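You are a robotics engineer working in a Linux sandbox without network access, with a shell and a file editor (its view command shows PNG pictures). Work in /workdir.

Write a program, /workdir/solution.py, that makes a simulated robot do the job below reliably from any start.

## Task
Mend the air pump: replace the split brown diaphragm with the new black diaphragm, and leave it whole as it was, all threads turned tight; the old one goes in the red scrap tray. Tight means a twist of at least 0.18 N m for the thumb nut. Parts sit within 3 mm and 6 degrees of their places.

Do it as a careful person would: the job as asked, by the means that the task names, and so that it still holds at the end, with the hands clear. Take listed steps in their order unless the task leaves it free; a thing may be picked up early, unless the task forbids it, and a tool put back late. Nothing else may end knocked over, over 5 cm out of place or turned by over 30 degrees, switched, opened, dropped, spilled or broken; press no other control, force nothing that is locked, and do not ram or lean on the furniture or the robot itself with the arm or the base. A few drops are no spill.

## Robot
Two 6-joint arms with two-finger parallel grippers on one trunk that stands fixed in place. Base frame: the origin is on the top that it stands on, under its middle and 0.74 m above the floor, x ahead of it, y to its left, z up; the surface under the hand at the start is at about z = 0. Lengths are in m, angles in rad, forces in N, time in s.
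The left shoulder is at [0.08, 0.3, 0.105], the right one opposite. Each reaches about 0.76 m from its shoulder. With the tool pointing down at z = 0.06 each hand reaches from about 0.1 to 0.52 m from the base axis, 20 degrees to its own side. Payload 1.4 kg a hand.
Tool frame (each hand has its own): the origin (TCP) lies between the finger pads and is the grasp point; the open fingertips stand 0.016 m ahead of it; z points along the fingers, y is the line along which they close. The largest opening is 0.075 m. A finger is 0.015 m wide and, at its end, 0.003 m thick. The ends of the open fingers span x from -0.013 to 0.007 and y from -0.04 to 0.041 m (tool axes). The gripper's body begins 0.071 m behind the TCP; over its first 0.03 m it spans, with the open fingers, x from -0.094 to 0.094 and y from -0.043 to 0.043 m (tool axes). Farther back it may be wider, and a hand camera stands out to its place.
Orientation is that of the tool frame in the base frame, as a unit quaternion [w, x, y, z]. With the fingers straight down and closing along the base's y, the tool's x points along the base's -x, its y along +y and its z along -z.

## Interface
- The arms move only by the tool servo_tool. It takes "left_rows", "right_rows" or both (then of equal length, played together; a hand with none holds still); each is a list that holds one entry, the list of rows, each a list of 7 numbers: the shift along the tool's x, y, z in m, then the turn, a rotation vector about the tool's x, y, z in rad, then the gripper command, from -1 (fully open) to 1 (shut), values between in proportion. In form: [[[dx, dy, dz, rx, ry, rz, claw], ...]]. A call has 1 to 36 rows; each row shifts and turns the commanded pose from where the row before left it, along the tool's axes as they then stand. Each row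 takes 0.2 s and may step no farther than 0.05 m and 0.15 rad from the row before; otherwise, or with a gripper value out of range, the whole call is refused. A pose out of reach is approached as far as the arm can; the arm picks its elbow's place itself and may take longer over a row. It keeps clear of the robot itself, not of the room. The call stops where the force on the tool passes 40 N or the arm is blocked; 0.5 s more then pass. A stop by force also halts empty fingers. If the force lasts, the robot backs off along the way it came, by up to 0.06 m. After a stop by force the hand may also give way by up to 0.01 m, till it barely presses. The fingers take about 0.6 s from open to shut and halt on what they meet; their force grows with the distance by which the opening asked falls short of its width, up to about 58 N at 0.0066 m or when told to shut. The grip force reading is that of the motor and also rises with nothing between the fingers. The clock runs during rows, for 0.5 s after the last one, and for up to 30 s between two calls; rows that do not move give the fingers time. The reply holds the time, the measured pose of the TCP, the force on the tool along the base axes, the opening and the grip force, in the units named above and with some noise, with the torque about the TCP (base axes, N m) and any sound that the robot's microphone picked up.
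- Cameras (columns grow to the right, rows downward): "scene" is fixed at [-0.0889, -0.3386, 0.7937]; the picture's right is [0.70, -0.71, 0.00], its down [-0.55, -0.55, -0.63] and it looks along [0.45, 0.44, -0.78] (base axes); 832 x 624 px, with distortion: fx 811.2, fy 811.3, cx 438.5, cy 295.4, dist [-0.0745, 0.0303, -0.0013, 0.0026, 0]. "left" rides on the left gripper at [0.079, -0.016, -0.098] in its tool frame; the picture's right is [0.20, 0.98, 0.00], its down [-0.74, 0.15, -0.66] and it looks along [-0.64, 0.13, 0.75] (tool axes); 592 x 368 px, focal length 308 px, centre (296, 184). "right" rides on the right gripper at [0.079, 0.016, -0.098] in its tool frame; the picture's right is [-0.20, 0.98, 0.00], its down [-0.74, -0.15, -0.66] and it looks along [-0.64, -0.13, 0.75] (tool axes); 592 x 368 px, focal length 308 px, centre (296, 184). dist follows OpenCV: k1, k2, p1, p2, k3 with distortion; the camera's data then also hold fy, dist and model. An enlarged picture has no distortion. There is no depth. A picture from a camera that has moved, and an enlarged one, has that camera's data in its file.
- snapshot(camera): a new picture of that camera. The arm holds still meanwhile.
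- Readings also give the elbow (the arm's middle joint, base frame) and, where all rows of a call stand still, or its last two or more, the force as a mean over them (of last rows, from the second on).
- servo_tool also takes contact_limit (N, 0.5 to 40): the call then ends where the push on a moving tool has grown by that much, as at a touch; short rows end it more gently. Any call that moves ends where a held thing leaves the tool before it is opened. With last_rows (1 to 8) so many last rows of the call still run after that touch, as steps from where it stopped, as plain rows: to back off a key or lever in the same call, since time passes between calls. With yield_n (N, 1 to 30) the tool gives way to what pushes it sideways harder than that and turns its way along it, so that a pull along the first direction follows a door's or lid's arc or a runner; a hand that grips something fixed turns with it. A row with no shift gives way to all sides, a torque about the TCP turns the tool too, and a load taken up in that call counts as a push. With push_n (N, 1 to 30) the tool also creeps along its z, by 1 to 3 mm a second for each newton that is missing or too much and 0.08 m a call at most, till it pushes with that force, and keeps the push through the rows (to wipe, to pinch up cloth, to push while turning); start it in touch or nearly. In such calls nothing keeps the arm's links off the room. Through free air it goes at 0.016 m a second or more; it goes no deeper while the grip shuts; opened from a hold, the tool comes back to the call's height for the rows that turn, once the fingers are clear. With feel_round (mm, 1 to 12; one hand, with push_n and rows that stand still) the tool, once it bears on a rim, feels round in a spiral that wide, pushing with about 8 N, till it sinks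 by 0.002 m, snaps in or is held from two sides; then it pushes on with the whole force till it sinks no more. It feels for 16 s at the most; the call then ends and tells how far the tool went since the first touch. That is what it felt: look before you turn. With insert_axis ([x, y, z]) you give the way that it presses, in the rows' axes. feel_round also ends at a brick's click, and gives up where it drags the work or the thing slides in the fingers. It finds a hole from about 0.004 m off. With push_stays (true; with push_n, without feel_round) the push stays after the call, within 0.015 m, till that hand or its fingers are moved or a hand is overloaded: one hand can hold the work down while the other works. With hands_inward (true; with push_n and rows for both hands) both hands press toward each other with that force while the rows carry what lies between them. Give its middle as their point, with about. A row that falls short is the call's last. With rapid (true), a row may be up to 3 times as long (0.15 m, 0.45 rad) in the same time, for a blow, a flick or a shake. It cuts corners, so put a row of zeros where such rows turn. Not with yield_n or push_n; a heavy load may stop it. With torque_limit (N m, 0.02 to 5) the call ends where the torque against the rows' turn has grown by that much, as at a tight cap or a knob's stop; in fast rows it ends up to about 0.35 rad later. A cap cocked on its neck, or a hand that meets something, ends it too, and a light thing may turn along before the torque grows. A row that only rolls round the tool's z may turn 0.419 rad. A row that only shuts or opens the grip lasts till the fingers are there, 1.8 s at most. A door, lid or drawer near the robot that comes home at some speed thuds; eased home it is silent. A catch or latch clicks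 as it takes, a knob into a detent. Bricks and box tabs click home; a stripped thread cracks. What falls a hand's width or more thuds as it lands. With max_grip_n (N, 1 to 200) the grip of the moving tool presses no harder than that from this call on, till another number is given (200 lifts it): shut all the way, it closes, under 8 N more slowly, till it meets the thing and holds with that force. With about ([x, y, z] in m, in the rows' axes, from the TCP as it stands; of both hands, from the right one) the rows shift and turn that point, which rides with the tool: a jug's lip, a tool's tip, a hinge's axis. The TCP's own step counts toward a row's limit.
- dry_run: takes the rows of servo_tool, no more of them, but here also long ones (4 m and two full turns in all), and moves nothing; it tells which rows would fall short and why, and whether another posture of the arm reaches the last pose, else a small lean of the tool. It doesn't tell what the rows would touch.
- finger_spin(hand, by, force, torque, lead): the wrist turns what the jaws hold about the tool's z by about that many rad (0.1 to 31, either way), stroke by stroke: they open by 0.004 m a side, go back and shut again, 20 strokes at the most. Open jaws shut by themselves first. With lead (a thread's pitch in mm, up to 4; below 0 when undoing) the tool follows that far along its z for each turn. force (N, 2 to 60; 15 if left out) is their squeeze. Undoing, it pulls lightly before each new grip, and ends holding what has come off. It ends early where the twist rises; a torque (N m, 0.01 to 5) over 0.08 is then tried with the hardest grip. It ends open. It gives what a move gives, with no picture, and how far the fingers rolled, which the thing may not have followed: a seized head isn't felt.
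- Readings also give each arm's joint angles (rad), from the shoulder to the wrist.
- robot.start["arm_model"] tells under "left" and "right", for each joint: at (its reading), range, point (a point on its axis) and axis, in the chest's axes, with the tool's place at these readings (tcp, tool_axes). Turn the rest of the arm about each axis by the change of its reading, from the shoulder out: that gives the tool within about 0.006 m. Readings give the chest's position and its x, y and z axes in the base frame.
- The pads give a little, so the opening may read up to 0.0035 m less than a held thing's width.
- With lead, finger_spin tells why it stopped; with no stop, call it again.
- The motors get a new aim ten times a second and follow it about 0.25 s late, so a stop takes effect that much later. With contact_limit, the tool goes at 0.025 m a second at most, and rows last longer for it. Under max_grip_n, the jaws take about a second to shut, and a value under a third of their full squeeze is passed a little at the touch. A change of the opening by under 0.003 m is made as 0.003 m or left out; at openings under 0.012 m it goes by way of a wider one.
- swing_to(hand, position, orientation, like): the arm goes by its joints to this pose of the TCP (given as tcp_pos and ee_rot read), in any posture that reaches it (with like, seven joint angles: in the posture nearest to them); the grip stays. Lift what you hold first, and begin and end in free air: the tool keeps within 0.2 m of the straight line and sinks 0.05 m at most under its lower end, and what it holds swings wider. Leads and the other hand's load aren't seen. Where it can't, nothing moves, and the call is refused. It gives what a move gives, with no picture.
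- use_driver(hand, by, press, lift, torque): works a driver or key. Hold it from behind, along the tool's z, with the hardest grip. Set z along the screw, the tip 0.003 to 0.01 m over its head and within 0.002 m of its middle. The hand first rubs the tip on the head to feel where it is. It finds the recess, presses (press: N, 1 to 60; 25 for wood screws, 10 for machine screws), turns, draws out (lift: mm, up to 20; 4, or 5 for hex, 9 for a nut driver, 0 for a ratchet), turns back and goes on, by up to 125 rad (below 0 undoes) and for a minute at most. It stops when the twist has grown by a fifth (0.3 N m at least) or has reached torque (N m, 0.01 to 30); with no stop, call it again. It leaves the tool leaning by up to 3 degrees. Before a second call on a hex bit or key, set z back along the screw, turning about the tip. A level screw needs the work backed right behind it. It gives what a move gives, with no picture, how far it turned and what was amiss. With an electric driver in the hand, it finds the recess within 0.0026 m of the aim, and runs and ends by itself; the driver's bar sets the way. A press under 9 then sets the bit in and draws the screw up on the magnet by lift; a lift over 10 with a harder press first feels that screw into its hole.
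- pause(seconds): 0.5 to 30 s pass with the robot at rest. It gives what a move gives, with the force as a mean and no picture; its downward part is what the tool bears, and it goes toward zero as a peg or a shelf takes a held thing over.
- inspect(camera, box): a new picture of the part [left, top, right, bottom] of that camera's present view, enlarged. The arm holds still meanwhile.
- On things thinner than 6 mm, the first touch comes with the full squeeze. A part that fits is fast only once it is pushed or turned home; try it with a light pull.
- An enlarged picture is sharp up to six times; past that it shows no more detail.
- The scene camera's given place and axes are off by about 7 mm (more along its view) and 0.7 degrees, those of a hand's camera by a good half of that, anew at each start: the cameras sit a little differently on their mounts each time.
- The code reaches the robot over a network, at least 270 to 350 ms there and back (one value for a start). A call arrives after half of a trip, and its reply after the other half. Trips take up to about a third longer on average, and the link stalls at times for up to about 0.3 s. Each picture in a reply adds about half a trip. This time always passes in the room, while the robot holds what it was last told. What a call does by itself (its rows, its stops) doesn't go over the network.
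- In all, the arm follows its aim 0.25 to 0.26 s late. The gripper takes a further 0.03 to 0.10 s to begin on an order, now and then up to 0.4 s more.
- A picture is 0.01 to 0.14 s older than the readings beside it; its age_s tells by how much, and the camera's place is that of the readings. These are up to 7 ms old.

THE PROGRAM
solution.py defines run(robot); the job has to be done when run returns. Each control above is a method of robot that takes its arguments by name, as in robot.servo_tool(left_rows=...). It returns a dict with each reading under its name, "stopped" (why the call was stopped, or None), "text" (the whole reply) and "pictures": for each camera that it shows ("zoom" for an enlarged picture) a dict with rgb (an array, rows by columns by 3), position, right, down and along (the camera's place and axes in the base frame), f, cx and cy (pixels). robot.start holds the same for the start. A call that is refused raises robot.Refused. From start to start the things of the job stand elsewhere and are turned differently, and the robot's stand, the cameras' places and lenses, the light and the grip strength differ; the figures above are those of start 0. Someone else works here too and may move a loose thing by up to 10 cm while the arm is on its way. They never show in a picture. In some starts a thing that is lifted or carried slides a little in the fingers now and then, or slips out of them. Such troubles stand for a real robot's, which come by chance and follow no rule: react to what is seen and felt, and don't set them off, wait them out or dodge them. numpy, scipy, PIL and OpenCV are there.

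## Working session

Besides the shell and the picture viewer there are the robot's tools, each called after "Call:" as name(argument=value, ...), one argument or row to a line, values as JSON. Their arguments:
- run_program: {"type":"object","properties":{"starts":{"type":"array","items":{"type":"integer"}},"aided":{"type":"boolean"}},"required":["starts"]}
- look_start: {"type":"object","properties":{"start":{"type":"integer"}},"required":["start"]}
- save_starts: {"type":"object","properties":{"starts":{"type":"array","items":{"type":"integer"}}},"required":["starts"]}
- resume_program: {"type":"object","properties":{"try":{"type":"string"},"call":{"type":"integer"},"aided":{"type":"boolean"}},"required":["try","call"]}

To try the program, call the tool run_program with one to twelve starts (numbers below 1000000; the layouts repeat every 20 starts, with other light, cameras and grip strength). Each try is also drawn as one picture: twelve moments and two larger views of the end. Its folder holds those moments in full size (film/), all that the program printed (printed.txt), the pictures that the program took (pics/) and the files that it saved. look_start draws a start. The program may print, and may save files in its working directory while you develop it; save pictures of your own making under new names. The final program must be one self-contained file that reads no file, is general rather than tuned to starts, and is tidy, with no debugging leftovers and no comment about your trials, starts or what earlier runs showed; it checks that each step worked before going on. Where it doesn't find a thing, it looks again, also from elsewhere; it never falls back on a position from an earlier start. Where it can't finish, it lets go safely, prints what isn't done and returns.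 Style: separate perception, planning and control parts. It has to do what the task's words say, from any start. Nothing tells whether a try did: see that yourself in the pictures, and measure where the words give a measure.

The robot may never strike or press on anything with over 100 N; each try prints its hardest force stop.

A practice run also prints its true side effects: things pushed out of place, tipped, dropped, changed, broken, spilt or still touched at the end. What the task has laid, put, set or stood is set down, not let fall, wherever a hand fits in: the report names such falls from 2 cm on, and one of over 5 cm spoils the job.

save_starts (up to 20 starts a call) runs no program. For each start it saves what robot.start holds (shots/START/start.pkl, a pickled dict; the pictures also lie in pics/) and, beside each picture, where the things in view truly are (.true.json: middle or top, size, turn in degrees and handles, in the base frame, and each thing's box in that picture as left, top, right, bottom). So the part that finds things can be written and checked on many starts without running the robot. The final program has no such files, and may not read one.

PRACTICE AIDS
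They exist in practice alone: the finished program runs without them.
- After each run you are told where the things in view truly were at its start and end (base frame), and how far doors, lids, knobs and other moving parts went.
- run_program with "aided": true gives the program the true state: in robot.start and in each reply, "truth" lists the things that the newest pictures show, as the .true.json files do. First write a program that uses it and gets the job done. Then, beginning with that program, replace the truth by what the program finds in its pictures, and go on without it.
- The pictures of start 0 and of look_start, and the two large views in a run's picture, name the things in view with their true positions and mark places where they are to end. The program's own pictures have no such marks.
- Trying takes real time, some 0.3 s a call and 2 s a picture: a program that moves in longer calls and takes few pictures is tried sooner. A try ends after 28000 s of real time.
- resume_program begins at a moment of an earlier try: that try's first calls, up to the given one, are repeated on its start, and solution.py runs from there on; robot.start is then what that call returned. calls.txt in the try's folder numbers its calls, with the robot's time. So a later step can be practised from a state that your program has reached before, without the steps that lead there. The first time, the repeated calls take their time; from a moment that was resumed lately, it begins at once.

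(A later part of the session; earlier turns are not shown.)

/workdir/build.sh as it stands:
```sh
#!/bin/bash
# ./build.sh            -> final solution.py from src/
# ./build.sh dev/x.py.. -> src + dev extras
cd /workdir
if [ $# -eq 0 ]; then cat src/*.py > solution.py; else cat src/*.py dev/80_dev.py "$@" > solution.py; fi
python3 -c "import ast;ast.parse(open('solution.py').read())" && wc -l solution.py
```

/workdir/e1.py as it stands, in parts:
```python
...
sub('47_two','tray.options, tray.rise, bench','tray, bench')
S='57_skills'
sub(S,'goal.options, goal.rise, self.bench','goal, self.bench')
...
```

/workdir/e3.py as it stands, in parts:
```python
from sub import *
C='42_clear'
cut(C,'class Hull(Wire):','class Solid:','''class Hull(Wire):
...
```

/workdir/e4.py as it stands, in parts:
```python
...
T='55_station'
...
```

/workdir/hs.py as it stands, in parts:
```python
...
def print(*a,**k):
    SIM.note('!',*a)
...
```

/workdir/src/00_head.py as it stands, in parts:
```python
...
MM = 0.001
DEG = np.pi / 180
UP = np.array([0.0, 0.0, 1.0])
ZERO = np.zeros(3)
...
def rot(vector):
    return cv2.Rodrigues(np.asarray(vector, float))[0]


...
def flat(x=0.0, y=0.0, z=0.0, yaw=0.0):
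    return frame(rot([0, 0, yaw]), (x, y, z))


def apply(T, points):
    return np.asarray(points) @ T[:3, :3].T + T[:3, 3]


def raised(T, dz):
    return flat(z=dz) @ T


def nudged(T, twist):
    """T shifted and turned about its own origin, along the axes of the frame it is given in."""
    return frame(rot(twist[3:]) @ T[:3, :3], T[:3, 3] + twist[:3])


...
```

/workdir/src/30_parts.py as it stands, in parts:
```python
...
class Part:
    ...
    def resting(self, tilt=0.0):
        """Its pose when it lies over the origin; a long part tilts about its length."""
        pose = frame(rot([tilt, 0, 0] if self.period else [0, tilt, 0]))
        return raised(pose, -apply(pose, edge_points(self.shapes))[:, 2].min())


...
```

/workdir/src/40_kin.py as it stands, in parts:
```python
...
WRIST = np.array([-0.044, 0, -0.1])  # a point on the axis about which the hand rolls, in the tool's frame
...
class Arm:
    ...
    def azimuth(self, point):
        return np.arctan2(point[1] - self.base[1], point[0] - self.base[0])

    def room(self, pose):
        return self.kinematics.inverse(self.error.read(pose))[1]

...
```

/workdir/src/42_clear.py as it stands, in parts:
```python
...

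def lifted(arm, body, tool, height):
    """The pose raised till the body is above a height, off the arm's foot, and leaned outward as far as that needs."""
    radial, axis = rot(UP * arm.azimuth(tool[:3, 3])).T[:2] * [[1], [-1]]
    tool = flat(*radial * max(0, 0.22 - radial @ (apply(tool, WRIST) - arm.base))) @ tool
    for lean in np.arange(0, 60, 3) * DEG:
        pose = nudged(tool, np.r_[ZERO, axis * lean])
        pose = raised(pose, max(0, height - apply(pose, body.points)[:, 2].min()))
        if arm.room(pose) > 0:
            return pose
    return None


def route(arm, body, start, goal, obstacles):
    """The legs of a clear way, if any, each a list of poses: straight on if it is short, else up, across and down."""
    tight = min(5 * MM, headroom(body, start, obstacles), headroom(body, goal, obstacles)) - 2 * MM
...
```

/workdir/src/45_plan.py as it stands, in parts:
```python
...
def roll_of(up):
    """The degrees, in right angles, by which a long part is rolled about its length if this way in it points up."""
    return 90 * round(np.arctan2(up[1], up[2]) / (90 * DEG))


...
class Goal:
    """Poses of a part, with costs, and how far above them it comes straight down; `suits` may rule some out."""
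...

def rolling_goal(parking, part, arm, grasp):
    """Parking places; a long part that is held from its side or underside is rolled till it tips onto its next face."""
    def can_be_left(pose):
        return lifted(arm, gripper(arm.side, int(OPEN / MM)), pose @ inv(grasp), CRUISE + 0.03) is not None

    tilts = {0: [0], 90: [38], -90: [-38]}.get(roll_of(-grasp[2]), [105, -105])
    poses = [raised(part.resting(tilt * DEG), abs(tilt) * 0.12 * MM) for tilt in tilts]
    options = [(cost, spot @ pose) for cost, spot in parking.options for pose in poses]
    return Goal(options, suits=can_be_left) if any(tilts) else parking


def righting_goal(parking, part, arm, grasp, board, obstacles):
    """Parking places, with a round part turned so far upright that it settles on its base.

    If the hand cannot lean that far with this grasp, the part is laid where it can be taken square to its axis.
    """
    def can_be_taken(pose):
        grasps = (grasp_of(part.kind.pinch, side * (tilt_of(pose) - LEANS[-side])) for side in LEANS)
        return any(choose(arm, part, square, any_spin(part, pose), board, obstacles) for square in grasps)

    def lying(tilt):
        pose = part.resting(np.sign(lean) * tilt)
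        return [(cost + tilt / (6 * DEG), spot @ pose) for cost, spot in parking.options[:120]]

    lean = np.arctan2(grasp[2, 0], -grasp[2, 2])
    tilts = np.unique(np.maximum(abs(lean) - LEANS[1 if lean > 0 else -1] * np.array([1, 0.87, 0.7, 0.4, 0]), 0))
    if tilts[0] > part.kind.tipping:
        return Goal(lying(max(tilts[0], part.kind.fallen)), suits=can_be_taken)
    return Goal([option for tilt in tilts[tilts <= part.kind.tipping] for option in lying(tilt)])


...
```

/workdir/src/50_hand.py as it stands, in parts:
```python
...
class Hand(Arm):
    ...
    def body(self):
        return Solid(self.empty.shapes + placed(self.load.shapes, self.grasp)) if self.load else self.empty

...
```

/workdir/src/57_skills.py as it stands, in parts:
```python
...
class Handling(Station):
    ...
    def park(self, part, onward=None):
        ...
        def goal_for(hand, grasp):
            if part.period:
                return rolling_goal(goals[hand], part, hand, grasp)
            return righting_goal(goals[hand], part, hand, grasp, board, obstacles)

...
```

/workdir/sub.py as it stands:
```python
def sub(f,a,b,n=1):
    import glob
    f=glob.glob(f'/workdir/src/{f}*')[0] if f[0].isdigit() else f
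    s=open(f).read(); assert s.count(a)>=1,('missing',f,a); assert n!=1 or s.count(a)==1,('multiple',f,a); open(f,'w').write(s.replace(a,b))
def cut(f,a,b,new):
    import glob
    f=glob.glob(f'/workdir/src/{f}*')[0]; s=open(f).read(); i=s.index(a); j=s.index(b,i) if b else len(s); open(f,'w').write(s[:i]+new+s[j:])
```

```bash
cd /workdir && cat src/60_job*; cat t151.py; cat mc.py
```

```text
# ======================================================================================
# Control: the job
# ======================================================================================

PITCH = 1 * MM
THREAD = 6 * MM  # how far a nut goes up before it is free
TIGHT = 0.23  # the twist asked for, 0.18 N m, with a margin for the doubt in the readings


@dataclass
class Step:
    """Something that is to be done, and the part that is handled in it."""
    name: str
    action: partial
    part: Part = None


class Job(Handling):

    def __init__(self, robot):
        super().__init__(robot)
        self.undone, self.tests_stood, self.checked, self.troubled = {}, Counter(), False, False
        self.idle_twists = {hand: [0.07] for hand in self.hands}

    def steps(self):
        """What is left to do, in its order, as things now stand."""
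        bench, steps = self.bench, []

        def add(name, action, part):
            steps.append(Step(name.format(part.name), partial(action, part), part))

        for hand in sorted(self.hands, key=lambda hand: len(hand.mishaps)):
            if not hand.calibrated:
                steps.append(Step(f"find the board with the {hand.side} hand", partial(self.calibrate, hand)))
        steps += [Step(f"find the {part.name}", partial(self.find, part)) for part in bench.parts if part.lost]
        for part in self.lying(bench.old, bench.pump, bench.tray):
            if not is_upright(part.pose) or part.astray and touches_something(bench, part):
                add("stand the {} in a free place", self.park, part)
        unfitted = list(dropwhile(is_seated, [bench.new, bench.lever, bench.cover]))
        for part in bench.nuts + unfitted[:0:-1] if unfitted else []:
            if part.sits is not None:
                add("take off the {}", self.take_off, part)
        old = bench.old
        if old.sits is not None or old.astray or self.holder(old) or not lies_in_tray(bench, old):
            add("put the {} in the scrap tray", self.scrap, old)
        for part in unfitted:
            add("fit the {}", self.fit_diaphragm if part is bench.new else self.put_back, part)
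        for count, name in enumerate(("screw on and tighten the {}", "make sure that the {} is tight")):
            for nut in bench.nuts:
                if unfitted or self.tests_stood[nut] <= count:
                    add(name, self.fit_nut, nut)
        return steps + [Step("check the work", partial(self.inspect))] * (not self.checked)

    def take_off(self, part):
        if part.kind is NUT:
            self.unscrew(part)
        elif part is self.bench.lever:
            self.look_inside()
        self.park(part)

    def strokes(self, nut, clockwise):
        """Stands the open fingers round the nut, ready for a stroke, over and over; yields the hand and its plan."""
        bench = self.bench
        plan = plan_strokes(self.hands, nut, bench, self.obstacles(nut), self.current)
        hand, start = plan.arm, plan.high if clockwise else plan.low
        self.use(hand)
        if norm(apply(hand.pose @ plan.grasp, ZERO) - bench.pose_of(nut)[:3, 3]) > 0.01:
            tools = [plan.tool(bench.pose_of(nut), heading) for heading in np.linspace(plan.low, plan.high, 9)]
            self.approach(hand, nut, min(tools, key=lambda tool: awkwardness(hand, tool, bench.board)))
        else:
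            hand.move(plan.tool(bench.pose_of(nut), np.clip(plan.heading(hand.pose), plan.low, plan.high)))
        while True:
            views = self.views(hand)
            hand.turn(bench.pose_of(nut)[:3, 3], start - plan.heading(hand.pose))
            hand.move(plan.tool(bench.pose_of(nut), start), 2 * MM)
            self.measure(views + self.views(hand), nut)
            tool = plan.tool(bench.pose_of(nut), start)
            if norm(difference(hand.pose, tool)[:3]) > 1.2 * MM:
                hand.move(tool, 1.5 * MM)
            yield hand, plan
            hand.open(nut.kind.width + PLAY)

    def unscrew(self, nut):
        stiff = nut not in self.undone
        self.tests_stood.clear()
        for hand, plan in islice(self.strokes(nut, clockwise=False), 45):
            pivot, span = self.bench.pose_of(nut)[:3, 3], plan.high - plan.low
            self.grip(hand, nut, 58 if stiff else nut.kind.grip)
            if stiff:
                self.twist(hand, pivot, np.arange(1, 6) * 8 * DEG, 14)
                span = plan.high - plan.heading(hand.pose)
            stiff = bool(hand.turn(pivot, span, PITCH * span / (2 * np.pi), torque_limit=0.2))
            self.undone[nut] = self.undone.get(nut, 0.0) + PITCH * span / (2 * np.pi) * (not stiff)
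            if not stiff and self.undone[nut] > THREAD + 0.1 * MM and lift_of(nut) > THREAD - 2 * MM:
                if self.lift_nut(hand, nut):
                    return
        raise Trouble(f"the {nut.name} does not come off")

    def lift_nut(self, hand, nut):
        """Draws the nut off its stud, unless the pump comes up with it."""
        bench, start, sits = self.bench, hand.pose, nut.sits
        position = (bench.pump.pose @ nut.seat)[:3, 3] + UP * THREAD
        self.take(hand, nut, flat(*position, yaw_of(start) + np.pi))
        hand.move(raised(start, 9 * MM), step=3 * MM)
        view = self.check_hold(hand)[0]
        if pump_stays_down(view, bench, nut, 9 * MM):
            hand.move(raised(start, 0.018))
            return True
        hand.move(start, step=3 * MM)
        hand.load, nut.sits = None, sits
        return False

    def twist(self, hand, pivot, angles, press, enough=np.inf):
        """Turns the gripped nut slowly while pressing the pump down; returns the greatest twist felt three times.

        It ends early when the twist is enough, or drops because something slips.
        """
        start, point, felt = hand.pose, apply(inv(hand.pose), pivot), [0.0] * 3
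        hand.exert(-press * UP, point)
        for angle in angles:
            hand.exert(-press * UP, point, hand.error.read(about(pivot, UP * angle) @ start))
            torque = -np.sign(angle) * hand.reading("wrist_torque")[2]
            insort(felt, torque)
            if felt[-3] > enough or torque < felt[-2] - 0.1:
                break
        hand.relax()
        return felt[-3]

    def look_inside(self):
        """With the cover off it shows which end of the pump is which."""
        bench = self.bench
        judge = Likeness(self.views_of(bench.pump), bench.pump, bench)
        sighting = best_of(Sighting(judge, bench.pump.pose @ flat(yaw=yaw)) for yaw in (0, np.pi))
        if sighting is None:
            raise Lost(bench.pump)
        bench.pump.place(sighting.pose)
        self.measure(judge.views, bench.lever)

    def fits_both(self, hold, pull):
        """Asks the robot whether the two arms get to these poses, one after the other, without meeting."""
        ways = hold.arm.way_to(hold.tool), pull.arm.way_to(pull.pick.tool)
        rows = {f"{hold.arm.side}_rows": [ways[0] + hold.arm.still(len(ways[1]))],
                f"{pull.arm.side}_rows": [pull.arm.still(len(ways[0])) + ways[1]]}
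        return "short" not in self.robot.dry_run(**rows)["text"]

    def hold_down(self, hold):
        hand, pump = hold.arm, self.bench.pump
        relation = inv(pump.pose) @ hold.tool
        hand.shut(10)
        self.travel(hand, raised(hold.tool, 0.05))
        for height in (0.018, 5 * MM):
            self.glance(hand, pump)
            hand.move(raised(pump.pose @ relation, height), 2 * MM)
        hand.look(self.bench.board)
        hand.move(raised(pump.pose @ relation, 3 * MM), 1.5 * MM)
        hand.sink(5 * MM, 2 * MM)
        hand.exert(-5 * UP, UP * FINGERTIP)

    def pull_off(self):
        """One hand holds the chassis down while the other pulls the diaphragm off its boss."""
        bench, old = self.bench, self.bench.old
        self.rest_both()
        for hand in self.hands:
            hand.open(old.kind.width + PLAY)
        pairs = islice(plan_pulls(self.hands, bench), 80)
        hold, pull = next((pair for pair in pairs if self.fits_both(*pair)), (None, None))
        if hold is None:
            raise Trouble("the two hands find no room at the pump")
        holder, puller = hold.arm, pull.arm
        spin, before = inv(bench.pose_of(old)) @ pull.pick.pose, bench.pump.pose
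        self.hold_down(hold)
        self.current = puller
        self.approach(puller, old, bench.pump.pose @ inv(before) @ pull.pick.tool)
        puller.heard = holder.heard = ""
        self.grip(puller, old, 45)
        pose, start, held = bench.pose_of(old) @ spin, puller.read, holder.read
        for force in range(6, 27, 2):
            holder.exert(-np.clip(hold.press_for(force) + 5, 10, 28) * UP, UP * FINGERTIP, held)
            puller.exert(force * UP, UP * 10 * MM, start)
            rise = puller.read[2, 3] - start[2, 3]
            risen, popped = rise > 8 * MM, rise > 2 * MM and puller.heard == "pop"
            if popped or risen:
                break
        holder.send(holder.still())
        if not (popped or risen and holder.read[2, 3] < held[2, 3] + 1 * MM):
            puller.exert(at=start)
            raise Trouble("the old diaphragm does not come off")
        old.pose = puller.pose @ inv(puller.error.true(start)) @ pose
        self.take(puller, old, old.pose)
        puller.relax()
        holder.relax()
        puller.move(raised(puller.error.true(start), 0.045))
        self.rest(puller)
        holder.move(raised(holder.pose, 0.03))
        self.rest(holder)
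        holder.open(OPEN)

    def scrap(self, old):
        if old.sits is not None:
            self.pull_off()
        self.set_down(*self.fetch(old, tray_goal))

    def push_home(self, hand, part):
        """Presses on the diaphragm, ever harder, till it snaps on."""
        start, hand.heard = hand.read, ""
        point = apply(inv(hand.pose), part.pose[:3, 3])
        for force in range(8, 31, 3):
            hand.exert(-force * UP, point, start)
            if hand.heard == "snap" or start[2, 3] - hand.read[2, 3] > 7 * MM:
                break
        hand.relax()

    def fit_diaphragm(self, new):
        if new.sits is None:
            hand, reach, _ = self.fetch(new, seat_goal)
            self.engage(hand, new, reach)
        elif plan := self.plan(new, lambda hand, grasp: seat_goal(self.bench, new)):
            hand = self.seize(new, plan)
        else:
            raise Trouble("no hand gets at the new diaphragm")
        hand.shut(50)
        self.push_home(hand, new)
        self.let_go(hand, new)

    def put_back(self, part):
        hand, reach, _ = self.fetch(part, seat_goal)
        goal = self.engage(hand, part, reach)
        hand.sink(part.pose[2, 3] - goal[2, 3] + 2 * MM, 2 * MM)
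        self.let_go(hand, part)

    def start_nut(self, nut):
        hand, reach, _ = self.fetch(nut, seat_goal)
        self.engage(hand, nut, reach)
        hand.open(nut.kind.width + PLAY)
        nut.sits, nut.astray = raised(nut.seat, THREAD), False

    def fit_nut(self, nut):
        """Screws a nut down till it stands a test twist; if it gives way, the other one is to be tested again."""
        bench, snug, press, lift = self.bench, self.tests_stood[nut] > 0, 18, THREAD
        if nut.sits is None:
            self.start_nut(nut)
        for hand, plan in islice(self.strokes(nut, clockwise=True), 45):
            pivot, span, lift = bench.pose_of(nut)[:3, 3], plan.high - plan.low, min(lift, lift_of(nut))
            if snug and lift < THREAD / 2:
                self.grip(hand, nut, 58)
                friction = np.median(self.idle_twists[hand])
                twist = self.twist(hand, pivot, -np.arange(2, 10) * 3 * DEG, press, friction + TIGHT) - friction
                if twist > TIGHT:
                    self.tests_stood[nut] += 1
                    hand.open(nut.kind.width + PLAY)
                    return hand.move(raised(hand.pose, 0.025))
                snug, press = twist > 0.08, min(press + 2, 22)
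            else:
                self.grip(hand, nut, nut.kind.grip)
                snug = bool(hand.turn(pivot, -span, -PITCH * span / (2 * np.pi), torque_limit=0.15))
                if not snug and lift > THREAD / 3:
                    self.idle_twists[hand].append(hand.reading("wrist_torque")[2])
            self.tests_stood &= Counter(other for other in bench.nuts if other is not nut)
        raise Trouble(f"the {nut.name} does not get tight")

    def inspect(self):
        """Looks once more at all that has been put in place; what is amiss comes back among the steps."""
        bench = self.bench
        for part in (*bench.nuts, bench.cover, bench.tray, bench.old):
            self.measure(self.views_of(part), part)
        for nut in bench.nuts:
            if not is_seated(nut):
                del self.tests_stood[nut]
        self.checked = True

    def make_safe(self):
        """After trouble: takes all force off the work, lets go of what cannot be carried and lifts the hands clear."""
        for hand in self.hands:
            hand.relax()
        for hand in sorted(self.hands, key=lambda hand: hand is not self.current):
            if hand.claw == 1 and not hand.load and hand.gap > 6 * MM:
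                hand.open(hand.gap + PLAY)
            clear = lifted(hand, hand.body, hand.pose, CRUISE)
            if clear is not None and clear[2, 3] > hand.pose[2, 3] + 5 * MM:
                hand.send(hand.rows_along([between(hand.pose, clear, 0.01, 0.1)]))
        self.troubled = False

    def attempt(self, action):
        """Whether an action has worked; what has gone wrong in it is noted."""
        try:
            if self.troubled:
                self.make_safe()
            action()
        except (Trouble, self.robot.Refused) as trouble:
            print(f"Trouble: {trouble}.")
            self.troubled, self.checked = True, False
            if self.current:
                self.current.mishaps.append(self.current.pose)
            if isinstance(trouble, Lost):
                self.forget(trouble.part)
                del self.tests_stood[trouble.part]
        return not self.troubled

    def park_loads(self, kept=None):
        for hand in self.hands:
            if hand.load not in (None, kept):
                self.park(hand.load)

    def do(self, step):
        if step.part:
            self.park_loads(step.part)
        step.action()

    def work(self):
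        """Takes the next step, over and over, till none is left or one has been tried too often.

        A loose part that has given trouble is looked for anew.
        """
        tries = Counter()
        while (steps := self.steps()) and tries[steps[0].name] < 10:
            tries[steps[0].name] += 1
            if not self.attempt(partial(self.do, steps[0])) and steps[0].part in self.lying():
                self.forget(steps[0].part)

    def lower_loads(self):
        """Sets down whatever is still held, right where the hand is."""
        for hand in self.hands:
            if hand.load:
                down = between(hand.pose, raised(hand.pose, -apply(hand.pose, hand.body.points)[:, 2].min()), 4 * MM, 1)
                hand.send(hand.rows_along([down]), contact_limit=5)
                hand.open(OPEN)
                self.make_safe()

    def finish(self):
        """Leaves the hands empty and clear of the work."""
        for action in (self.park_loads, self.lower_loads, self.rest_both):
            any(self.attempt(action) for _ in range(3))


def run(robot):
    job = Job(robot)
    job.work()
    undone = [step.name for step in job.steps()]
    job.finish()
    print(f"Not done: {'; '.join(undone)}." if undone else "The pump is mended.")
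import sys; sys.argv=['mc.py','1','1']
exec(open('/workdir/mc.py').read())
_route=route
def route(arm,body,start,goal,obs):
    r=_route(arm,body,start,goal,obs)
    if r is None:
        _print('noroute',ps(start),ypr(start),ps(goal),ypr(goal),headroom(body,start,obs),headroom(body,goal,obs),arm.room(goal))
        for height in CRUISE+np.arange(5)*.02:
            a,b=(lifted(arm,body,p,height) for p in (start,goal))
            if a is None or b is None: _print('none',a is None,b is None); continue
            legs=between(start,a,.02,.12),arm.swing(a,b),between(b,goal,.02,.12)
            _print(ps(a),ypr(a),ps(b),ypr(b),[round(min(headroom(body,p,obs) for p in leg)*1e3,1) for leg in legs])
    return r
V=True
for f in pickle.load(open('mc/fails11.pkl','rb'))[-2:]+pickle.load(open('mc/fails12.pkl','rb'))[:4]: _print('->',trial(*f))
# python3 mc.py seed n_per_state layouts... [part=substr]: random drops, can the planner recover?
import sys; ARG=sys.argv[1:]; sys.argv=['x']
exec(open('/workdir/hs.py').read())
import copy as _c
only=[a[5:] for a in ARG if a.startswith('part=')]; ARG=[a for a in ARG if '=' not in a]
rng=np.random.default_rng(int(ARG[0])); N=int(ARG[1]); CARRY=[]; REC=False
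def grab(job):
    b=job.bench
    return dict(parts={p.name:(p.pose,p.sits,p.seat) for p in b.parts})
def rec(s,h,r,*a):
    if REC: CARRY.append((grab(s),h.load.name,h.load.pose[:3,3].copy(),r.pose[:3,3].copy(),yaw_of(h.load.pose)))
wrapm(Handling,'set_down',rec); wrapm(Handling,'engage',lambda s,h,p,r:rec(s,h,r))
def states(s):
    global REC
    f=f'/workdir/mc/{s}.pkl'
    if not os.path.exists(f):
        REC=True; CARRY.clear(); play(s); pickle.dump(CARRY,open(f,'wb'))
    REC=False; return pickle.load(open(f,'rb'))
def setup(s,st):
    sim,job=world(s)
    for p in job.bench.parts: p.pose,p.sits,p.seat=st['parts'][p.name]
    for h in job.hands: h.calibrated=True
    job.rest_both(); return sim,job
def drop(job,part,a,b,yaw):
    bench=job.bench
    for _ in range(300):
        sd=.035 if not part.period else .03
        xy=(a+(b-a)*rng.uniform())[:2]+rng.normal(0,sd,2)
        tilt=rng.choice({'t':[0,0,46*DEG,90*DEG,np.pi,np.pi],'n':[0,90*DEG,131*DEG],'o':[0,90*DEG,131*DEG],'c':[0,90*DEG,-90*DEG,np.pi]}.get(part.name[0],[0]))
        y=rng.uniform(0,6.28) if not part.period else yaw+rng.normal(0,.5)
        pose=flat(*xy,0,y)@part.resting(tilt); pts=apply(pose,edge_points(part.shapes,3*MM)); lv=bench.levels(pts,part)
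        if np.ptp(lv)<1*MM and xy[0]>.14 and apply(inv(bench.board),pts)[:,1].max()<.18: return raised(pose,lv.max())
def trial(s,st,name,pose):
    sim,job=setup(s,st); part=next(p for p in job.bench.parts if p.name==name); part.pose,part.sits,part.astray=pose,None,True
    try:
        for k in range(6):
            up=is_upright(part.pose); job.park(part)
            if up or k and is_upright(part.pose): return None
        return 'loop'
    except Trouble as e: return f'{k}: {e}'
if ARG[2:]:
  os.makedirs('/workdir/mc',exist_ok=True); tally=Counter(); fails=[]
  for s in map(int,ARG[2:]):
    for st,name,a,b,yaw in states(s):
        if only and only[0] not in name: continue
        for _ in range(N):
            sim,job=setup(s,st); part=next(p for p in job.bench.parts if p.name==name); pose=drop(job,part,a,b,yaw)
            if pose is None: continue
            part.pose=pose; gap=cKDTree(edge_points(job.bench.others(part),3*MM)[:,:2]).query(apply(pose,edge_points(part.shapes,3*MM))[:,:2])[0].min()
            r=trial(s,st,name,pose); key=name.split()[0]+f'{tilt_of(pose)/DEG:.0f}'; tally[key,'n']+=1; tally[key,'f']+=bool(r)
            if r: _print(s,name,ps(pose),f'gap {gap*1e3:.0f}',r[:70],flush=True); fails.append((s,st,name,pose))
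  _print({k:f"{tally[k,'f']}/{tally[k,'n']}" for k in sorted({k for k,_ in tally})}); pickle.dump(fails,open(f'/workdir/mc/fails{ARG[0]}.pkl','wb'))
```

```bash
cd /workdir && time python3 t151.py 2>&1 | tail -60
```

```text
2 pick cover l (381,73,37)y-116t90 [-116   -6    0]
12 down cover (276,339,31)y1t38 [-4 -4 52]
noroute (275,379,156)y176t128 [-4 -4 52] (276,326,89)y176t128 [-4 -4 52] 0.03 0.02513493263048867 0.1754348746664359
none False True
none False True
none False True
none False True
none False True
-> 0: there is no clear way for the left hand
2 pick cover l (395,154,37)y-100t90 [-100   -6    0]
12 down cover (276,339,31)y1t38 [-4 -4 52]
noroute (275,379,156)y176t128 [-4 -4 52] (276,326,89)y176t128 [-4 -4 52] 0.03 0.025134937946754678 0.17543885222581931
none False True
none False True
none False True
none False True
none False True
-> 0: there is no clear way for the left hand
2 pick cover l (359,316,45)y-52t180 [-52   0   0]
12 down cover (348,310,58)y30t105 [ 30   0 -75]
noroute (327,346,97)y-150t105 [ 30   0 -75] (339,340,121)y105t180 [-75   0   0] 0.03 0.03 0.1477643836500074
none True False
none True False
none True False
none True False
none True False
-> 0: there is no clear way for the left hand
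2 pick cover l (307,300,45)y19t180 [19 -6  0]
12 down cover (265,310,58)y30t105 [ 36  -2 -75]
21 !short left (242,347,96)y-144t105 -0.1
noroute (240,343,97)y-144t105 [ 36  -2 -75] (244,326,121)y150t180 [-30   0   0] 0.012385459983406486 0.03 0.13104371946681379
none True False
none True False
none True False
none True False
none True False
-> 0: there is no clear way for the left hand
real	0m18.781s
user	0m17.969s
sys	0m0.109s
```

```bash
cd /workdir && cat sub.py && grep -n "def nudged" -A8 src/00_head.py && grep -n "def tilt_of" -A3 src/00_head.py && grep -n "def between" -A10 src/00_head.py && cat src/50_hand.py
```

```text
def sub(f,a,b,n=1):
    import glob
    f=glob.glob(f'/workdir/src/{f}*')[0] if f[0].isdigit() else f
    s=open(f).read(); assert s.count(a)>=1,('missing',f,a); assert n!=1 or s.count(a)==1,('multiple',f,a); open(f,'w').write(s.replace(a,b))
def cut(f,a,b,new):
    import glob
    f=glob.glob(f'/workdir/src/{f}*')[0]; s=open(f).read(); i=s.index(a); j=s.index(b,i) if b else len(s); open(f,'w').write(s[:i]+new+s[j:])
68:def nudged(T, twist):
69-    """T shifted and turned about its own origin, along the axes of the frame it is given in."""
70-    return frame(rot(twist[3:]) @ T[:3, :3], T[:3, 3] + twist[:3])
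71-
72-
73-def difference(A, B):
74-    """The twist that nudges A onto B."""
75-    return np.r_[B[:3, 3] - A[:3, 3], rotvec(B[:3, :3] @ A[:3, :3].T)]
76-
118:def tilt_of(T):
119-    return np.arccos(np.clip(T[2, 2], -1, 1))
120-
121-
78:def between(A, B, shift, turn):
79-    """Poses on the straight way from A to B, without A."""
80-    twist = difference(A, B)
81-    count = max(1, int(np.ceil(max(norm(twist[:3]) / shift, norm(twist[3:]) / turn))))
82-    return [nudged(A, twist * (k + 1) / count) for k in range(count)]
83-
84-
85-def about(point, turn):
86-    """The motion that turns by a rotation vector about a point."""
87-    R = rot(turn)
88-    return frame(R, point - R @ point)


# ======================================================================================
# Control: one hand
# ======================================================================================

class Hand(Arm):
    """Moves one hand by true poses, and looks with its camera."""

    def __init__(self, robot, side):
        super().__init__(side, robot.start)
        self.robot, self.reply = robot, robot.start
        self.claw, self.aim, self.heard = -1.0, None, ""
        self.given_mount, self.looks = inv(self.read) @ View(robot.start["pictures"][side]).given, 1
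        self.mount, self.mounted, self.calibrated, self.grey = self.given_mount, False, False, np.float32([4.9, 0, 0])
        self.load, self.grasp, self.first_grasp, self.partner = None, None, None, None

    def reading(self, name):
        return np.array(self.reply[f"{self.side}_{name}"])

    @property
    def read(self):
        w, x, y, z = self.reading("ee_rot")
        return frame(Rotation.from_quat([x, y, z, w]).as_matrix(), self.reading("tcp_pos"))

    @property
    def pose(self):
        return self.error.true(self.read)

    @property
    def gap(self):
        return float(self.reading("finger_gap"))

    @property
    def empty(self):
        return gripper(self.side, int(self.gap / MM))

    @property
    def body(self):
        return Solid(self.empty.shapes + placed(self.load.shapes, self.grasp)) if self.load else self.empty

    def mask(self, view, margin):
        """The pixels of this hand's view that the two grippers cover."""
        other = placed(self.partner.empty.shapes, self.partner.pose)
        return finger_mask(view, self.gap, margin) | view.mask(clouds(other))

    def picture(self):
        """A picture that is posed by the arm's model."""
        view = View(self.robot.snapshot(camera=self.side)["pictures"][self.side])
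        self.looks += 1
        scatter = difference(self.given_mount, inv(self.read) @ view.given)
        self.given_mount = nudged(self.given_mount, np.clip(scatter, -0.002, 0.002) / min(self.looks, 20))
        read = view.given @ inv(self.given_mount)
        view.pose, view.mount, view.gap = self.error.true(read) @ self.mount, self.mount, self.gap
        doubt = self.error.doubt(read) + np.diag([1.5 * MM] * 3 + [0.008] * 3) ** 2
        view.doubt = carried(doubt, view.eye - view.tool[:3, 3])
        view.covered = self.mask(view, 3)
        return view

    def learn(self, view):
        doubt = carried(view.doubt, view.tool[:3, 3] - view.eye)
        self.error.learn(view.given @ inv(self.given_mount), view.tool, doubt)
        self.base = self.error.base()

    def measure_mount(self):
        """Finds how the camera truly sits from pictures of the fingers; returns whether they showed well enough."""
        views = []
        for gap in (20 * MM, 45 * MM, OPEN):
            self.open(gap)
            views.append(self.picture())
        mount, support = fit_mount(views, self.given_mount)
        self.mounted = support > 0.4
        self.mount = mount if self.mounted else self.mount
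        return self.mounted

    def look(self, board):
        """A picture whose pose is taken from the grid where that shows; the arm's model learns from it."""
        view = self.picture()
        if register(view, board) and self.aim is None:
            self.learn(view)
        self.grey = view.balance(board, self.grey)
        if self.load:
            self.load.pose = view.tool @ self.grasp
        return view

    def close_up(self, view, points):
        """An enlarged picture of what lies round these points, posed like the view just taken."""
        uv = view.project(points)
        half = np.clip(0.65 * (np.ptp(uv, axis=0) / view.size).max(), 0.12, 0.5) * view.size
        middle = np.clip((uv.min(0) + uv.max(0)) / 2, half, view.size - half)
        box = [int(value) for value in np.r_[middle - half, middle + half]]
        zoom = View(self.robot.inspect(camera=self.side, box=box)["pictures"]["zoom"])
        zoom.pose, zoom.grey = view.pose @ inv(view.given) @ zoom.given, view.grey
        zoom.mount = inv(view.tool) @ zoom.pose
        zoom.covered = self.mask(zoom, int(2 * zoom.f / view.f))
        return zoom

    def rows(self, reads, start=None, limits=(0.045, 0.14)):
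        """Rows through poses as they read."""
        rows, here = [], self.read if start is None else start
        for read in reads:
            for pose in between(here, read, *limits):
                step = inv(here) @ pose
                rows.append([float(value) for value in (*step[:3, 3], *rotvec(step[:3, :3]), self.claw)])
                here = pose
        return rows

    def rows_along(self, legs, start=None):
        """Rows through legs of true poses, with a halt between the legs."""
        here, rows = self.read if start is None else start, []
        for leg in legs:
            reads = [self.error.read(pose) for pose in leg]
            rows += self.still(bool(rows)) + self.rows(reads, here)
            here = reads[-1]
        return rows

    def way_to(self, tool):
        """Long rows, for a dry run, that swing over a pose and come down to it."""
        swing = self.swing(self.pose, raised(tool, 0.05))
        poses = [swing[int(k)] for k in np.linspace(0, len(swing) - 1, 9)[1:]] + between(swing[-1], tool, 0.02, 1)
        return self.rows([self.error.read(pose) for pose in poses], limits=(1, 3))

    def is_barred_from(self, tool):
        """Asks the robot whether it would keep the hand from a pose, so as to stay clear of its own body."""
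        return "robot's body" in self.robot.dry_run(**{f"{self.side}_rows": [self.way_to(tool)]})["text"]

    def still(self, count=1):
        return [[0.0] * 6 + [float(self.claw)]] * count

    def send(self, rows, **options):
        """Plays rows; returns why they were stopped, if they were."""
        for first in range(0, len(rows), 36):
            self.reply = self.robot.servo_tool(**{f"{self.side}_rows": [rows[first:first + 36]]}, **options)
            for sound in re.findall(r"heard:.*\b(pop|snap)\b", self.reply["text"]):
                self.heard = self.partner.heard = sound
            if self.load and (self.gap < 6 * MM or "left the tool" in (self.reply["stopped"] or "")):
                raise Lost(self.load, f"has slipped out of the {self.side} hand")
            if self.reply["stopped"]:
                return self.reply["stopped"]
        return None

    def follow(self, legs, tolerance=5 * MM):
        """Goes along legs of poses, corrects what is left beyond the tolerance and makes sure of being there."""
        target = legs[-1][-1]
        for _ in range(4):
            stopped = self.send(self.rows_along(legs))
            off = difference(self.pose, target)
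            left = max(norm(off[:3]), 0.05 * norm(off[3:]))
            blocked = stopped or left > 0.06 or left > 0.025 and norm(self.reading("ft_force")) > 10
            if blocked or left < tolerance:
                break
            legs = [between(self.pose, target, 0.01, 0.1)]
        if blocked or left > tolerance + 3 * MM:
            self.mishaps.append(target)
            raise Trouble(f"the {self.side} hand does not get to its place ({stopped or 'it falls short'})")

    def move(self, target, tolerance=5 * MM, step=0.012):
        self.follow([between(self.pose, target, step, 0.1)], tolerance)

    def sink(self, depth, step=4 * MM):
        """Goes straight down, whether or not something stops the hand on the way."""
        self.send(self.rows_along([between(self.pose, raised(self.pose, -depth), step, 0.1)]))

    def turn(self, pivot, angle, rise=0.0, **options):
        """Turns about the vertical through a point in one quick stroke; returns why that was stopped, if it was."""
        start, shares = self.pose, np.linspace(0, 1, int(abs(angle) / (17 * DEG)) + 2)[1:]
        reads = [self.error.read(raised(about(pivot, UP * angle * share) @ start, rise * share)) for share in shares]
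        return self.send(self.rows(reads, limits=(0.1, 0.4)), rapid=True, **options)

    def exert(self, force=ZERO, point=ZERO, at=None):
        """Loads the joints so that the tool, held where it is or at a read pose, exerts this force at a point."""
        aim = self.kinematics.loaded(self.read if at is None else at, force, point)
        start, self.aim = self.read if self.aim is None else self.aim, aim
        return self.send(self.rows([aim], start, (8 * MM, 0.05)) + self.still(2))

    def relax(self):
        if self.aim is not None:
            self.exert()
            self.aim = None

    def open(self, gap):
        self.claw, self.load = 1 - 2 * min(gap, OPEN) / OPEN, None
        self.send(self.still())
        if self.gap > gap + 6 * MM:
            self.open(OPEN)
            raise Trouble(f"something is between the fingers of the {self.side} hand")

    def shut(self, force):
        self.claw = 1.0
        self.send(self.still(), max_grip_n=force)
```

```bash
cd /workdir && python3 - <<'E'
from sub import *
cut('42_clear','def lifted','def route','''def lifted(arm, body, tool, height):
    """The pose raised till the body is above a height, off the arm's foot, and leaned as far as that needs."""
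    radial, axis = rot(UP * arm.azimuth(tool[:3, 3])).T[:2] * [[1], [-1]]
    tool = flat(*radial * max(0, 0.22 - radial @ (apply(tool, WRIST) - arm.base))) @ tool
    righting = np.cross(UP, tool[:3, 2])
    for share, lean in product(np.linspace(0, 1, 1 + int(3 * norm(righting))), np.arange(0, 60, 3) * DEG):
        pose = nudged(nudged(tool, np.r_[ZERO, righting * share]), np.r_[ZERO, axis * lean])
        pose = raised(pose, max(0, height - apply(pose, body.points)[:, 2].min()))
        if arm.room(pose) > 0:
            return pose
    return None


''')
cut('45_plan','def rolling_goal','def righting_goal','''def rolling_goal(parking, part, grasp):
    """Parking places; a long part that is held from its side or underside is rolled till it tips onto its next face."""
    tilts = {0: [0], 90: [38], -90: [-38]}.get(roll_of(-grasp[2]), [105, -105])
    poses = [raised(part.resting(tilt * DEG), abs(tilt) * 0.12 * MM) for tilt in tilts]
    return Goal([(cost, spot @ pose) for cost, spot in parking.options for pose in poses]) if any(tilts) else parking


''')
sub('57_skills','rolling_goal(goals[hand], part, hand, grasp)','rolling_goal(goals[hand], part, grasp)')
E
python3 -c "
import numpy as np
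z=np.array([0.5,0,-0.866]); r=np.cross([0,0,1.],z); print(r, np.cross(r,z))"
./build.sh && python3 lint.py; time python3 t151.py 2>&1 | tail -60
```

```text
[-0.   0.5  0. ] [-0.433  0.    -0.25 ]
2676 solution.py
unused globals []
unused attrs []
unknown attrs []
lines 2676 over 120: 0
2 pick cover l (381,73,37)y-116t90 [-116   -6    0]
12 down cover (249,339,31)y1t38 [-4 -4 52]
27 pick cover l (249,350,9)y1t0 [1 0 0]
37 down cover (390,131,9)y-89t0 [-89   0   0]
-> None
2 pick cover l (395,154,37)y-100t90 [-100   -6    0]
12 down cover (249,339,31)y1t38 [-4 -4 52]
27 pick cover l (249,350,9)y1t0 [1 0 0]
37 down cover (390,131,9)y-89t0 [-89   0   0]
-> None
2 pick cover l (359,316,45)y-52t180 [-52   0   0]
12 down cover (348,310,58)y30t105 [ 30   0 -75]
27 pick cover l (347,311,37)y30t90 [30  0  0]
37 down cover (348,310,31)y30t38 [ 30   0 -52]
-> None
2 pick cover l (307,300,45)y19t180 [19  0  0]
12 down cover (292,310,58)y30t105 [ 30   0 -75]
21 !short left (275,349,96)y-150t105 -0.12
27 pick cover l (292,311,37)y30t90 [ 30 -12   0]
37 down cover (320,310,31)y0t38 [ 10  -7 -53]
-> None
real	0m40.916s
user	0m40.036s
sys	0m0.083s
```

```bash
cd /workdir; cat res.sh; cat all.sh; cat build.sh; ls dev; ls runs | tail -20; head -12 hs.py
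```

```text
#!/bin/bash
# res.sh RUN_startS STEP [stop] : build a dev solution resuming at that checkpoint; prints the call number
cd /workdir; d=$(ls -d /workdir/runs/${1}* | tail -1)
echo "def run(robot): main(robot,resume='$d/step$2.ck',stop=${3:-99})" > dev/r.py; ./build.sh dev/r.py $4
echo $(basename $d) call $(grep "=== STEP $2 " $d/trace.txt | head -1 | awk '{print $1}')
#!/bin/bash
cd /workdir; (python3 hs.py 0 1 2 3 4 5 6 7 8 9 > /tmp/a.txt 2>&1 &  python3 hs.py 10 11 12 13 14 15 16 17 18 19 > /tmp/b.txt 2>&1; wait); cat /tmp/a.txt /tmp/b.txt | cut -c1-220
#!/bin/bash
# ./build.sh            -> final solution.py from src/
# ./build.sh dev/x.py.. -> src + dev extras
cd /workdir
if [ $# -eq 0 ]; then cat src/*.py > solution.py; else cat src/*.py dev/80_dev.py "$@" > solution.py; fi
python3 -c "import ast;ast.parse(open('solution.py').read())" && wc -l solution.py
80_dev.py
drop.py
e.py
e1.py
e10.py
e11.py
e12.py
e13.py
e14.py
e15.py
e16.py
e17.py
e18.py
e19.py
e2.py
e20.py
e21.py
e3.py
e4.py
e5.py
e6.py
e60.py
e7.py
e8.py
e9.py
full.py
old_80_dev.txt
old_hand.txt
r.py
x1.py
x2.py
060_start84
060_start85
060_start86
060_start87
060_start88
060_start89
060_start90
060_start91
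061_start100
061_start102
061_start107
061_start111
061_start73
061_start92
061_start94
061_start95
061_start96
061_start97
061_start98
061_start99
# offline kinematic harness: python3 hs.py [-v] layouts...   (vision stubbed, belief == truth)
import os; os.environ['OMP_NUM_THREADS']='1'
import glob,pickle,json,sys,time,traceback,types
exec(''.join(open(f).read() for f in sorted(glob.glob('/workdir/src/*.py'))))
np.set_printoptions(precision=2,suppress=True,linewidth=200)
V='-v' in sys.argv
def things(s):
    d={}
    for k in (s%20+40,s%20+20,s):
      for c in('left','right','scene'):
        for t in json.load(open(f'/workdir/shots/{k}/pics/000_{c}.true.json'))['things']: d[t['name']]=t
    return d
```

```bash
cd /workdir && cat dev/80_dev.py dev/full.py dev/drop.py; (nohup sh -c 'python3 mc.py 11 2 0 2 4 6 8 10 12 14 part=cover > /tmp/mc11.txt 2>&1; python3 mc.py 12 2 1 3 5 7 9 11 13 17 part=cover > /tmp/mc12.txt 2>&1' >/dev/null 2>&1 &) ; (nohup ./all.sh > /tmp/all.txt 2>&1 &) ; ./res.sh 061_start73 12
```

```text
# ---------------------------------------------------------------- dev only
import copyreg, pickle, time, os, sys, traceback
np.set_printoptions(precision=2, suppress=True, linewidth=200)
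SC=np.array([1e3,1e3,1e3,57.3,57.3,57.3])
def pad(): _print('.'+' '*2500+'.')
def ypr(T): return np.round(Rotation.from_matrix(T[:3,:3]@np.diag([-1.,1,-1])).as_euler('ZYX',degrees=True),1)
def ps(T): return f"({T[0,3]*1e3:.1f},{T[1,3]*1e3:.1f},{T[2,3]*1e3:.1f}) y{yaw_of(T)/DEG:.1f} t{tilt_of(T)/DEG:.1f}"
class G: n=0; k=0; stop=999; depth=0; truth=None; t0=time.time(); out=open('trace.txt','w'); last=None; reg=True; time=0
def say(*a): _print(f"{G.n:4d} {'  '*G.depth}"+' '.join(str(x) for x in a),file=G.out,flush=True)
def extra(r): return [l[:260] for l in r['text'].split('\n') if not l.startswith(('left_','right_','time','chest','left joints','right joints'))]
class Counting:
    def __init__(s,robot): s.__dict__.update(robot=robot,start=robot.start,Refused=robot.Refused)
    def __getattr__(s,k):
        f=getattr(s.robot,k)
        def g(*a,**kw):
            G.n+=1; r=f(*a,**kw); G.last=r; G.time=r.get('time',G.time)
            if k=='servo_tool':
                side='left' if 'left_rows' in kw else 'right'; x=extra(r)
                say(f"> {side[0]} {len(kw[side+'_rows'][0])}r",*[f'{a}={b}' for a,b in kw.items() if 'rows' not in a],np.round(np.array(r[side+'_tcp_pos'])*1e3,1),'F',np.array(r[side+'_ft_force']),'Mz',r[side+'_wrist_torque'][2],'gap',round(r[side+'_finger_gap']*1e3,1),r['stopped'] or '',x or '')
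            elif k=='dry_run': say('> dry',r['text'][:110])
            if r.get('truth'): G.truth=r['truth']
            return r
        return g
def desc(x):
    if isinstance(x,Part): return x.name
    if isinstance(x,Hand): return x.side
    if isinstance(x,np.ndarray) and x.shape==(4,4): return ps(x)
    if isinstance(x,np.ndarray) and x.shape==(3,): return str(np.round(x*1e3))
    if isinstance(x,Sighting): return f"L{x.likeness:.2f} S{x.support:.2f} n{x.found:.0f} v{x.shown:.2f} {'' if x.good else 'BAD '}{ps(x.pose)}"
    if isinstance(x,(bool,float,int,str,type(None),np.floating,np.bool_)): return str(x)[:8]
    if isinstance(x,Reach): return f'reach c{x.cost:.1f} {ps(x.pose)} tool{ypr(x.tool)}'
    if isinstance(x,Transfer): return f'transfer {x.arm.side} c{x.cost:.1f} {desc(x.pick)}'
    if isinstance(x,Strokes): return f'strokes {x.arm.side} c{x.cost:.1f} {x.low/DEG:.0f}..{x.high/DEG:.0f} lean{np.arccos(-x.grasp[2,2])/DEG:.0f}'
    if isinstance(x,Hold): return f'hold {x.arm.side} {x.spot*1e3} {ypr(x.tool)}'
    return ''
def trace(owner,name,enter=True):
    f=globals()[name] if owner is None else getattr(owner,name)
    def g(*a,**k):
        args=' '.join(d for d in map(desc,a) if d); t=time.process_time()
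        if enter: say(name,args)
        G.depth+=1
        try: r=f(*a,**k)
        finally: G.depth-=1
        if not enter or desc(r) not in('','None'): say('=' if enter else name,'' if enter else args,'->',desc(r),f'[{time.process_time()-t:.1f}s]' if time.process_time()-t>1 else '')
        return r
    globals().__setitem__(name,g) if owner is None else setattr(owner,name,g)
RAW={n:globals()[n] for n in 'search leads sight_again sight_seated sight_held sight_stud fit_mount register find_board intruder'.split()}
for n in 'examine approach pick set_down park fetch line_up engage let_go unscrew lift_nut twist look_inside hold_down pull_off push_home start_nut make_safe feel_height'.split():
    trace(next(c for c in (Station,Handling,Job) if n in c.__dict__),n)
trace(Handling,'plan',False); trace(Handling,'reach_for',False); trace(Job,'fits_both',False)
def tag(v): v.n=G.n; return v
def vmeta(v): return dict(n=v.n,f=v.f,centre=v.centre,given=v.given,pose=v.pose,grey=v.grey,mount=v.mount,covered=cv2.imencode('.png',v.covered)[1])
def snap(bench): return dict(board=bench.board,parts={p.name:dict(pose=p.pose,sits=p.sits,seat=p.seat,lost=p.lost,astray=p.astray) for p in bench.parts})
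def record(kind,views,part,bench,**more):
    with open('events.pkl','ab') as f: pickle.dump(dict(kind=kind,views=[vmeta(v) for v in views],part=part.name,bench=bench and snap(bench),truth=G.truth,n=G.n,**more),f)
_picture,_look,_close=Hand.picture,Hand.look,Hand.close_up
def register(view,board): G.reg=RAW['register'](view,board); return G.reg
def find_board(view): r=RAW['find_board'](view); say('find_board',G.reg,desc(r)); return r
def look(h,board):
    before=h.pose; v=_look(h,board); say('look',h.side,'' if G.reg else 'UNREG',np.round(v.tool[:3,3]*1e3,1),ypr(v.tool),'innov',np.round(difference(before,v.tool)*SC,1),*(['load',np.round(difference(h.load.seat,inv(G.bench.pump.pose)@h.load.pose)*SC,1)[:3]] if h.load else [])); return v
def sight_again(views,part,bench):
    record('confirm',views,part,bench); x=RAW['sight_again'](views,part,bench); y=x or Sighting(Likeness(views,part,bench),part.pose)
    say('confirm',part.name,desc(y),'d',np.round(difference(part.pose,y.pose)*SC,1)[[0,1,5]]); return x
def search(views,part,bench): record('search',views,part,bench); return RAW['search'](views,part,bench)
def leads(view,part,bench):
    record('leads',[view],part,bench); t=time.process_time(); r=RAW['leads'](view,part,bench); say('leads',part.name,'@',view.n,[(round(float(s),2),*np.round(p*1e3).astype(int).tolist()) for s,p in r],f'[{time.process_time()-t:.1f}s]'); return r
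def sight_seated(views,part,bench):
    record('seated',views,part,bench); r=RAW['sight_seated'](views,part,bench)
    say('seated',part.name,*([f"L{r.likeness:.2f} S{r.support:.2f} n{r.found:.0f}",np.round(difference(part.seat,inv(bench.pump.pose)@r.pose)*SC,1)] if r else ['NONE']))
    return r
def sight_held(views,part,tool,grasp,gap,slipped):
    if not slipped: record('held',views,part,None,tool=tool,grasp=grasp,gap=gap)
    r=RAW['sight_held'](views,part,tool,grasp,gap,slipped); d=np.round(difference(np.eye(4),inv(tool)@r.pose)*SC,1)[[0,1,2,4]]; t=f"L{r.likeness:.2f} S{r.support:.2f} n{r.found:.0f}{'' if r.good else ' BAD'} {d}"
    if slipped: say('held',part.name,f'gap{gap*1e3:.1f}',np.round(grasp[:3,3]*1e3,1),G.steady,'| slip',t)
    G.steady=t; return r
def sight_stud(views,nut,bench):
    record('stud',views,nut,bench); r=RAW['sight_stud'](views,nut,bench); say('stud',r[:3,3]*1e3,'same' if r is nut.seat else ''); return r
def fit_mount(views,given): r=RAW['fit_mount'](views,given); say('mount',r[0][:3,3]*1e3,given[:3,3]*1e3,round(r[1],2)); return r
for n in 'search plan_strokes pump_stays_down'.split(): trace(None,n,False)
Hand.picture,Hand.look,Hand.close_up=(lambda h: tag(_picture(h))),look,(lambda h,v,p: tag(_close(h,v,p)))
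class P(pickle.Pickler):
    def persistent_id(s,o):
        if isinstance(o,type) and globals().get(o.__name__) is o and o.__module__==P.__module__: return o.__name__
        if isinstance(o,Kind): return next(k for k,v in globals().items() if v is o)
        if isinstance(o,Counting): return 'ROBOT'
    def reducer_override(s,o):
        if type(o).__module__==P.__module__ and not isinstance(o,type) and hasattr(o,'__dict__'):
            d=dict(o.__dict__)
            if isinstance(o,View): d={k:v for k,v in d.items() if k not in('tones','gradients')}; d['matches']={}
            if isinstance(o,Hand): d['reply']={a:b for a,b in o.reply.items() if a!='pictures'}
            if isinstance(o,Job): d['tests_stood']=list(o.tests_stood.items()); d['idle_twists']=list(o.idle_twists.values()); d['recent']=o.recent if any(p.lost for p in o.bench.parts) else []
            return copyreg._reconstructor,(type(o),object,None),d
        return NotImplemented
class Stop(Exception): pass
_attempt=Job.attempt
def attempt(job,action):
    if isinstance(action,partial) and action.func.__name__=='do':
        if (G.stop in action.args[0].name if isinstance(G.stop,str) else G.k>=G.stop): raise Stop
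        P(open(f'step{G.k}.ck','wb')).dump((G.n,job)); say('=== STEP',G.k,action.args[0].name,f'| real {time.time()-G.t0:.0f}s cpu {time.process_time():.0f}s sim {G.time:.0f}s'); G.k+=1
    return _attempt(job,action)
Job.attempt=attempt
def main(robot,resume=None,stop=999,hook=None):
    robot=globals()['ROBOT']=Counting(robot); G.stop=stop
    try:
        if resume:
            G.n,job=load(resume); G.k=int(resume.split('step')[1][:-3]); job.tests_stood=Counter(dict(job.tests_stood)); job.idle_twists=dict(zip(job.hands,job.idle_twists))
        else: job=Job(robot)
        G.bench=job.bench
        if hook: hook(job)
        try: job.work()
        except Stop: pass
        undone=[s.name for s in job.steps()]
        job.finish(); say('=== END','DONE' if not undone else 'UNDONE '+undone[0],f'real {time.time()-G.t0:.0f}s cpu {time.process_time():.0f}s sim {G.time:.0f}s')
    except Exception: say('CRASH',traceback.format_exc()); _print('CRASH')

_print=print
def print(*a,**k):
    if 'file' not in k and a and str(a[0]).startswith('Trouble'): say('!!!',*a)
    else: _print(*a,**k)
def load(path):
    class U(pickle.Unpickler):
        def persistent_load(s,n): return globals()[n]
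    return U(open(path,'rb')).load()
def run(robot): main(robot)
# stress test: lets go of loads at random moments of a carry
_send=Hand.send; G.drops=0; G.rng=None
def send(h,rows,**o):
    way=sum(norm(r[:3]) for r in rows)
    if h.load and h.aim is None and not o and G.drops<3 and way>.02 and G.rng.uniform()<.9*way*(1.5 if h.load.kind is NUT else 1):
        k=int(G.rng.integers(min(len(rows),32))); claw=1-2*min(h.load.kind.width+.012,OPEN)/OPEN; G.drops+=1
        rows=rows[:k]+[r[:6]+[claw] for r in (rows[k:k+3]+h.still(3))[:3]]
        h.reply=h.robot.servo_tool(**{f'{h.side}_rows':[rows]}); say('!!! DROP',h.load.name,ps(h.pose@h.grasp))
        _send(h,h.still()); raise Lost(h.load,'dropped')
    return _send(h,rows,**o)
Hand.send=send
def run(robot):
    G.rng=np.random.default_rng(int(robot.start['pictures']['left']['rgb'].sum())); main(robot)
2802 solution.py
061_start73 call 371
```

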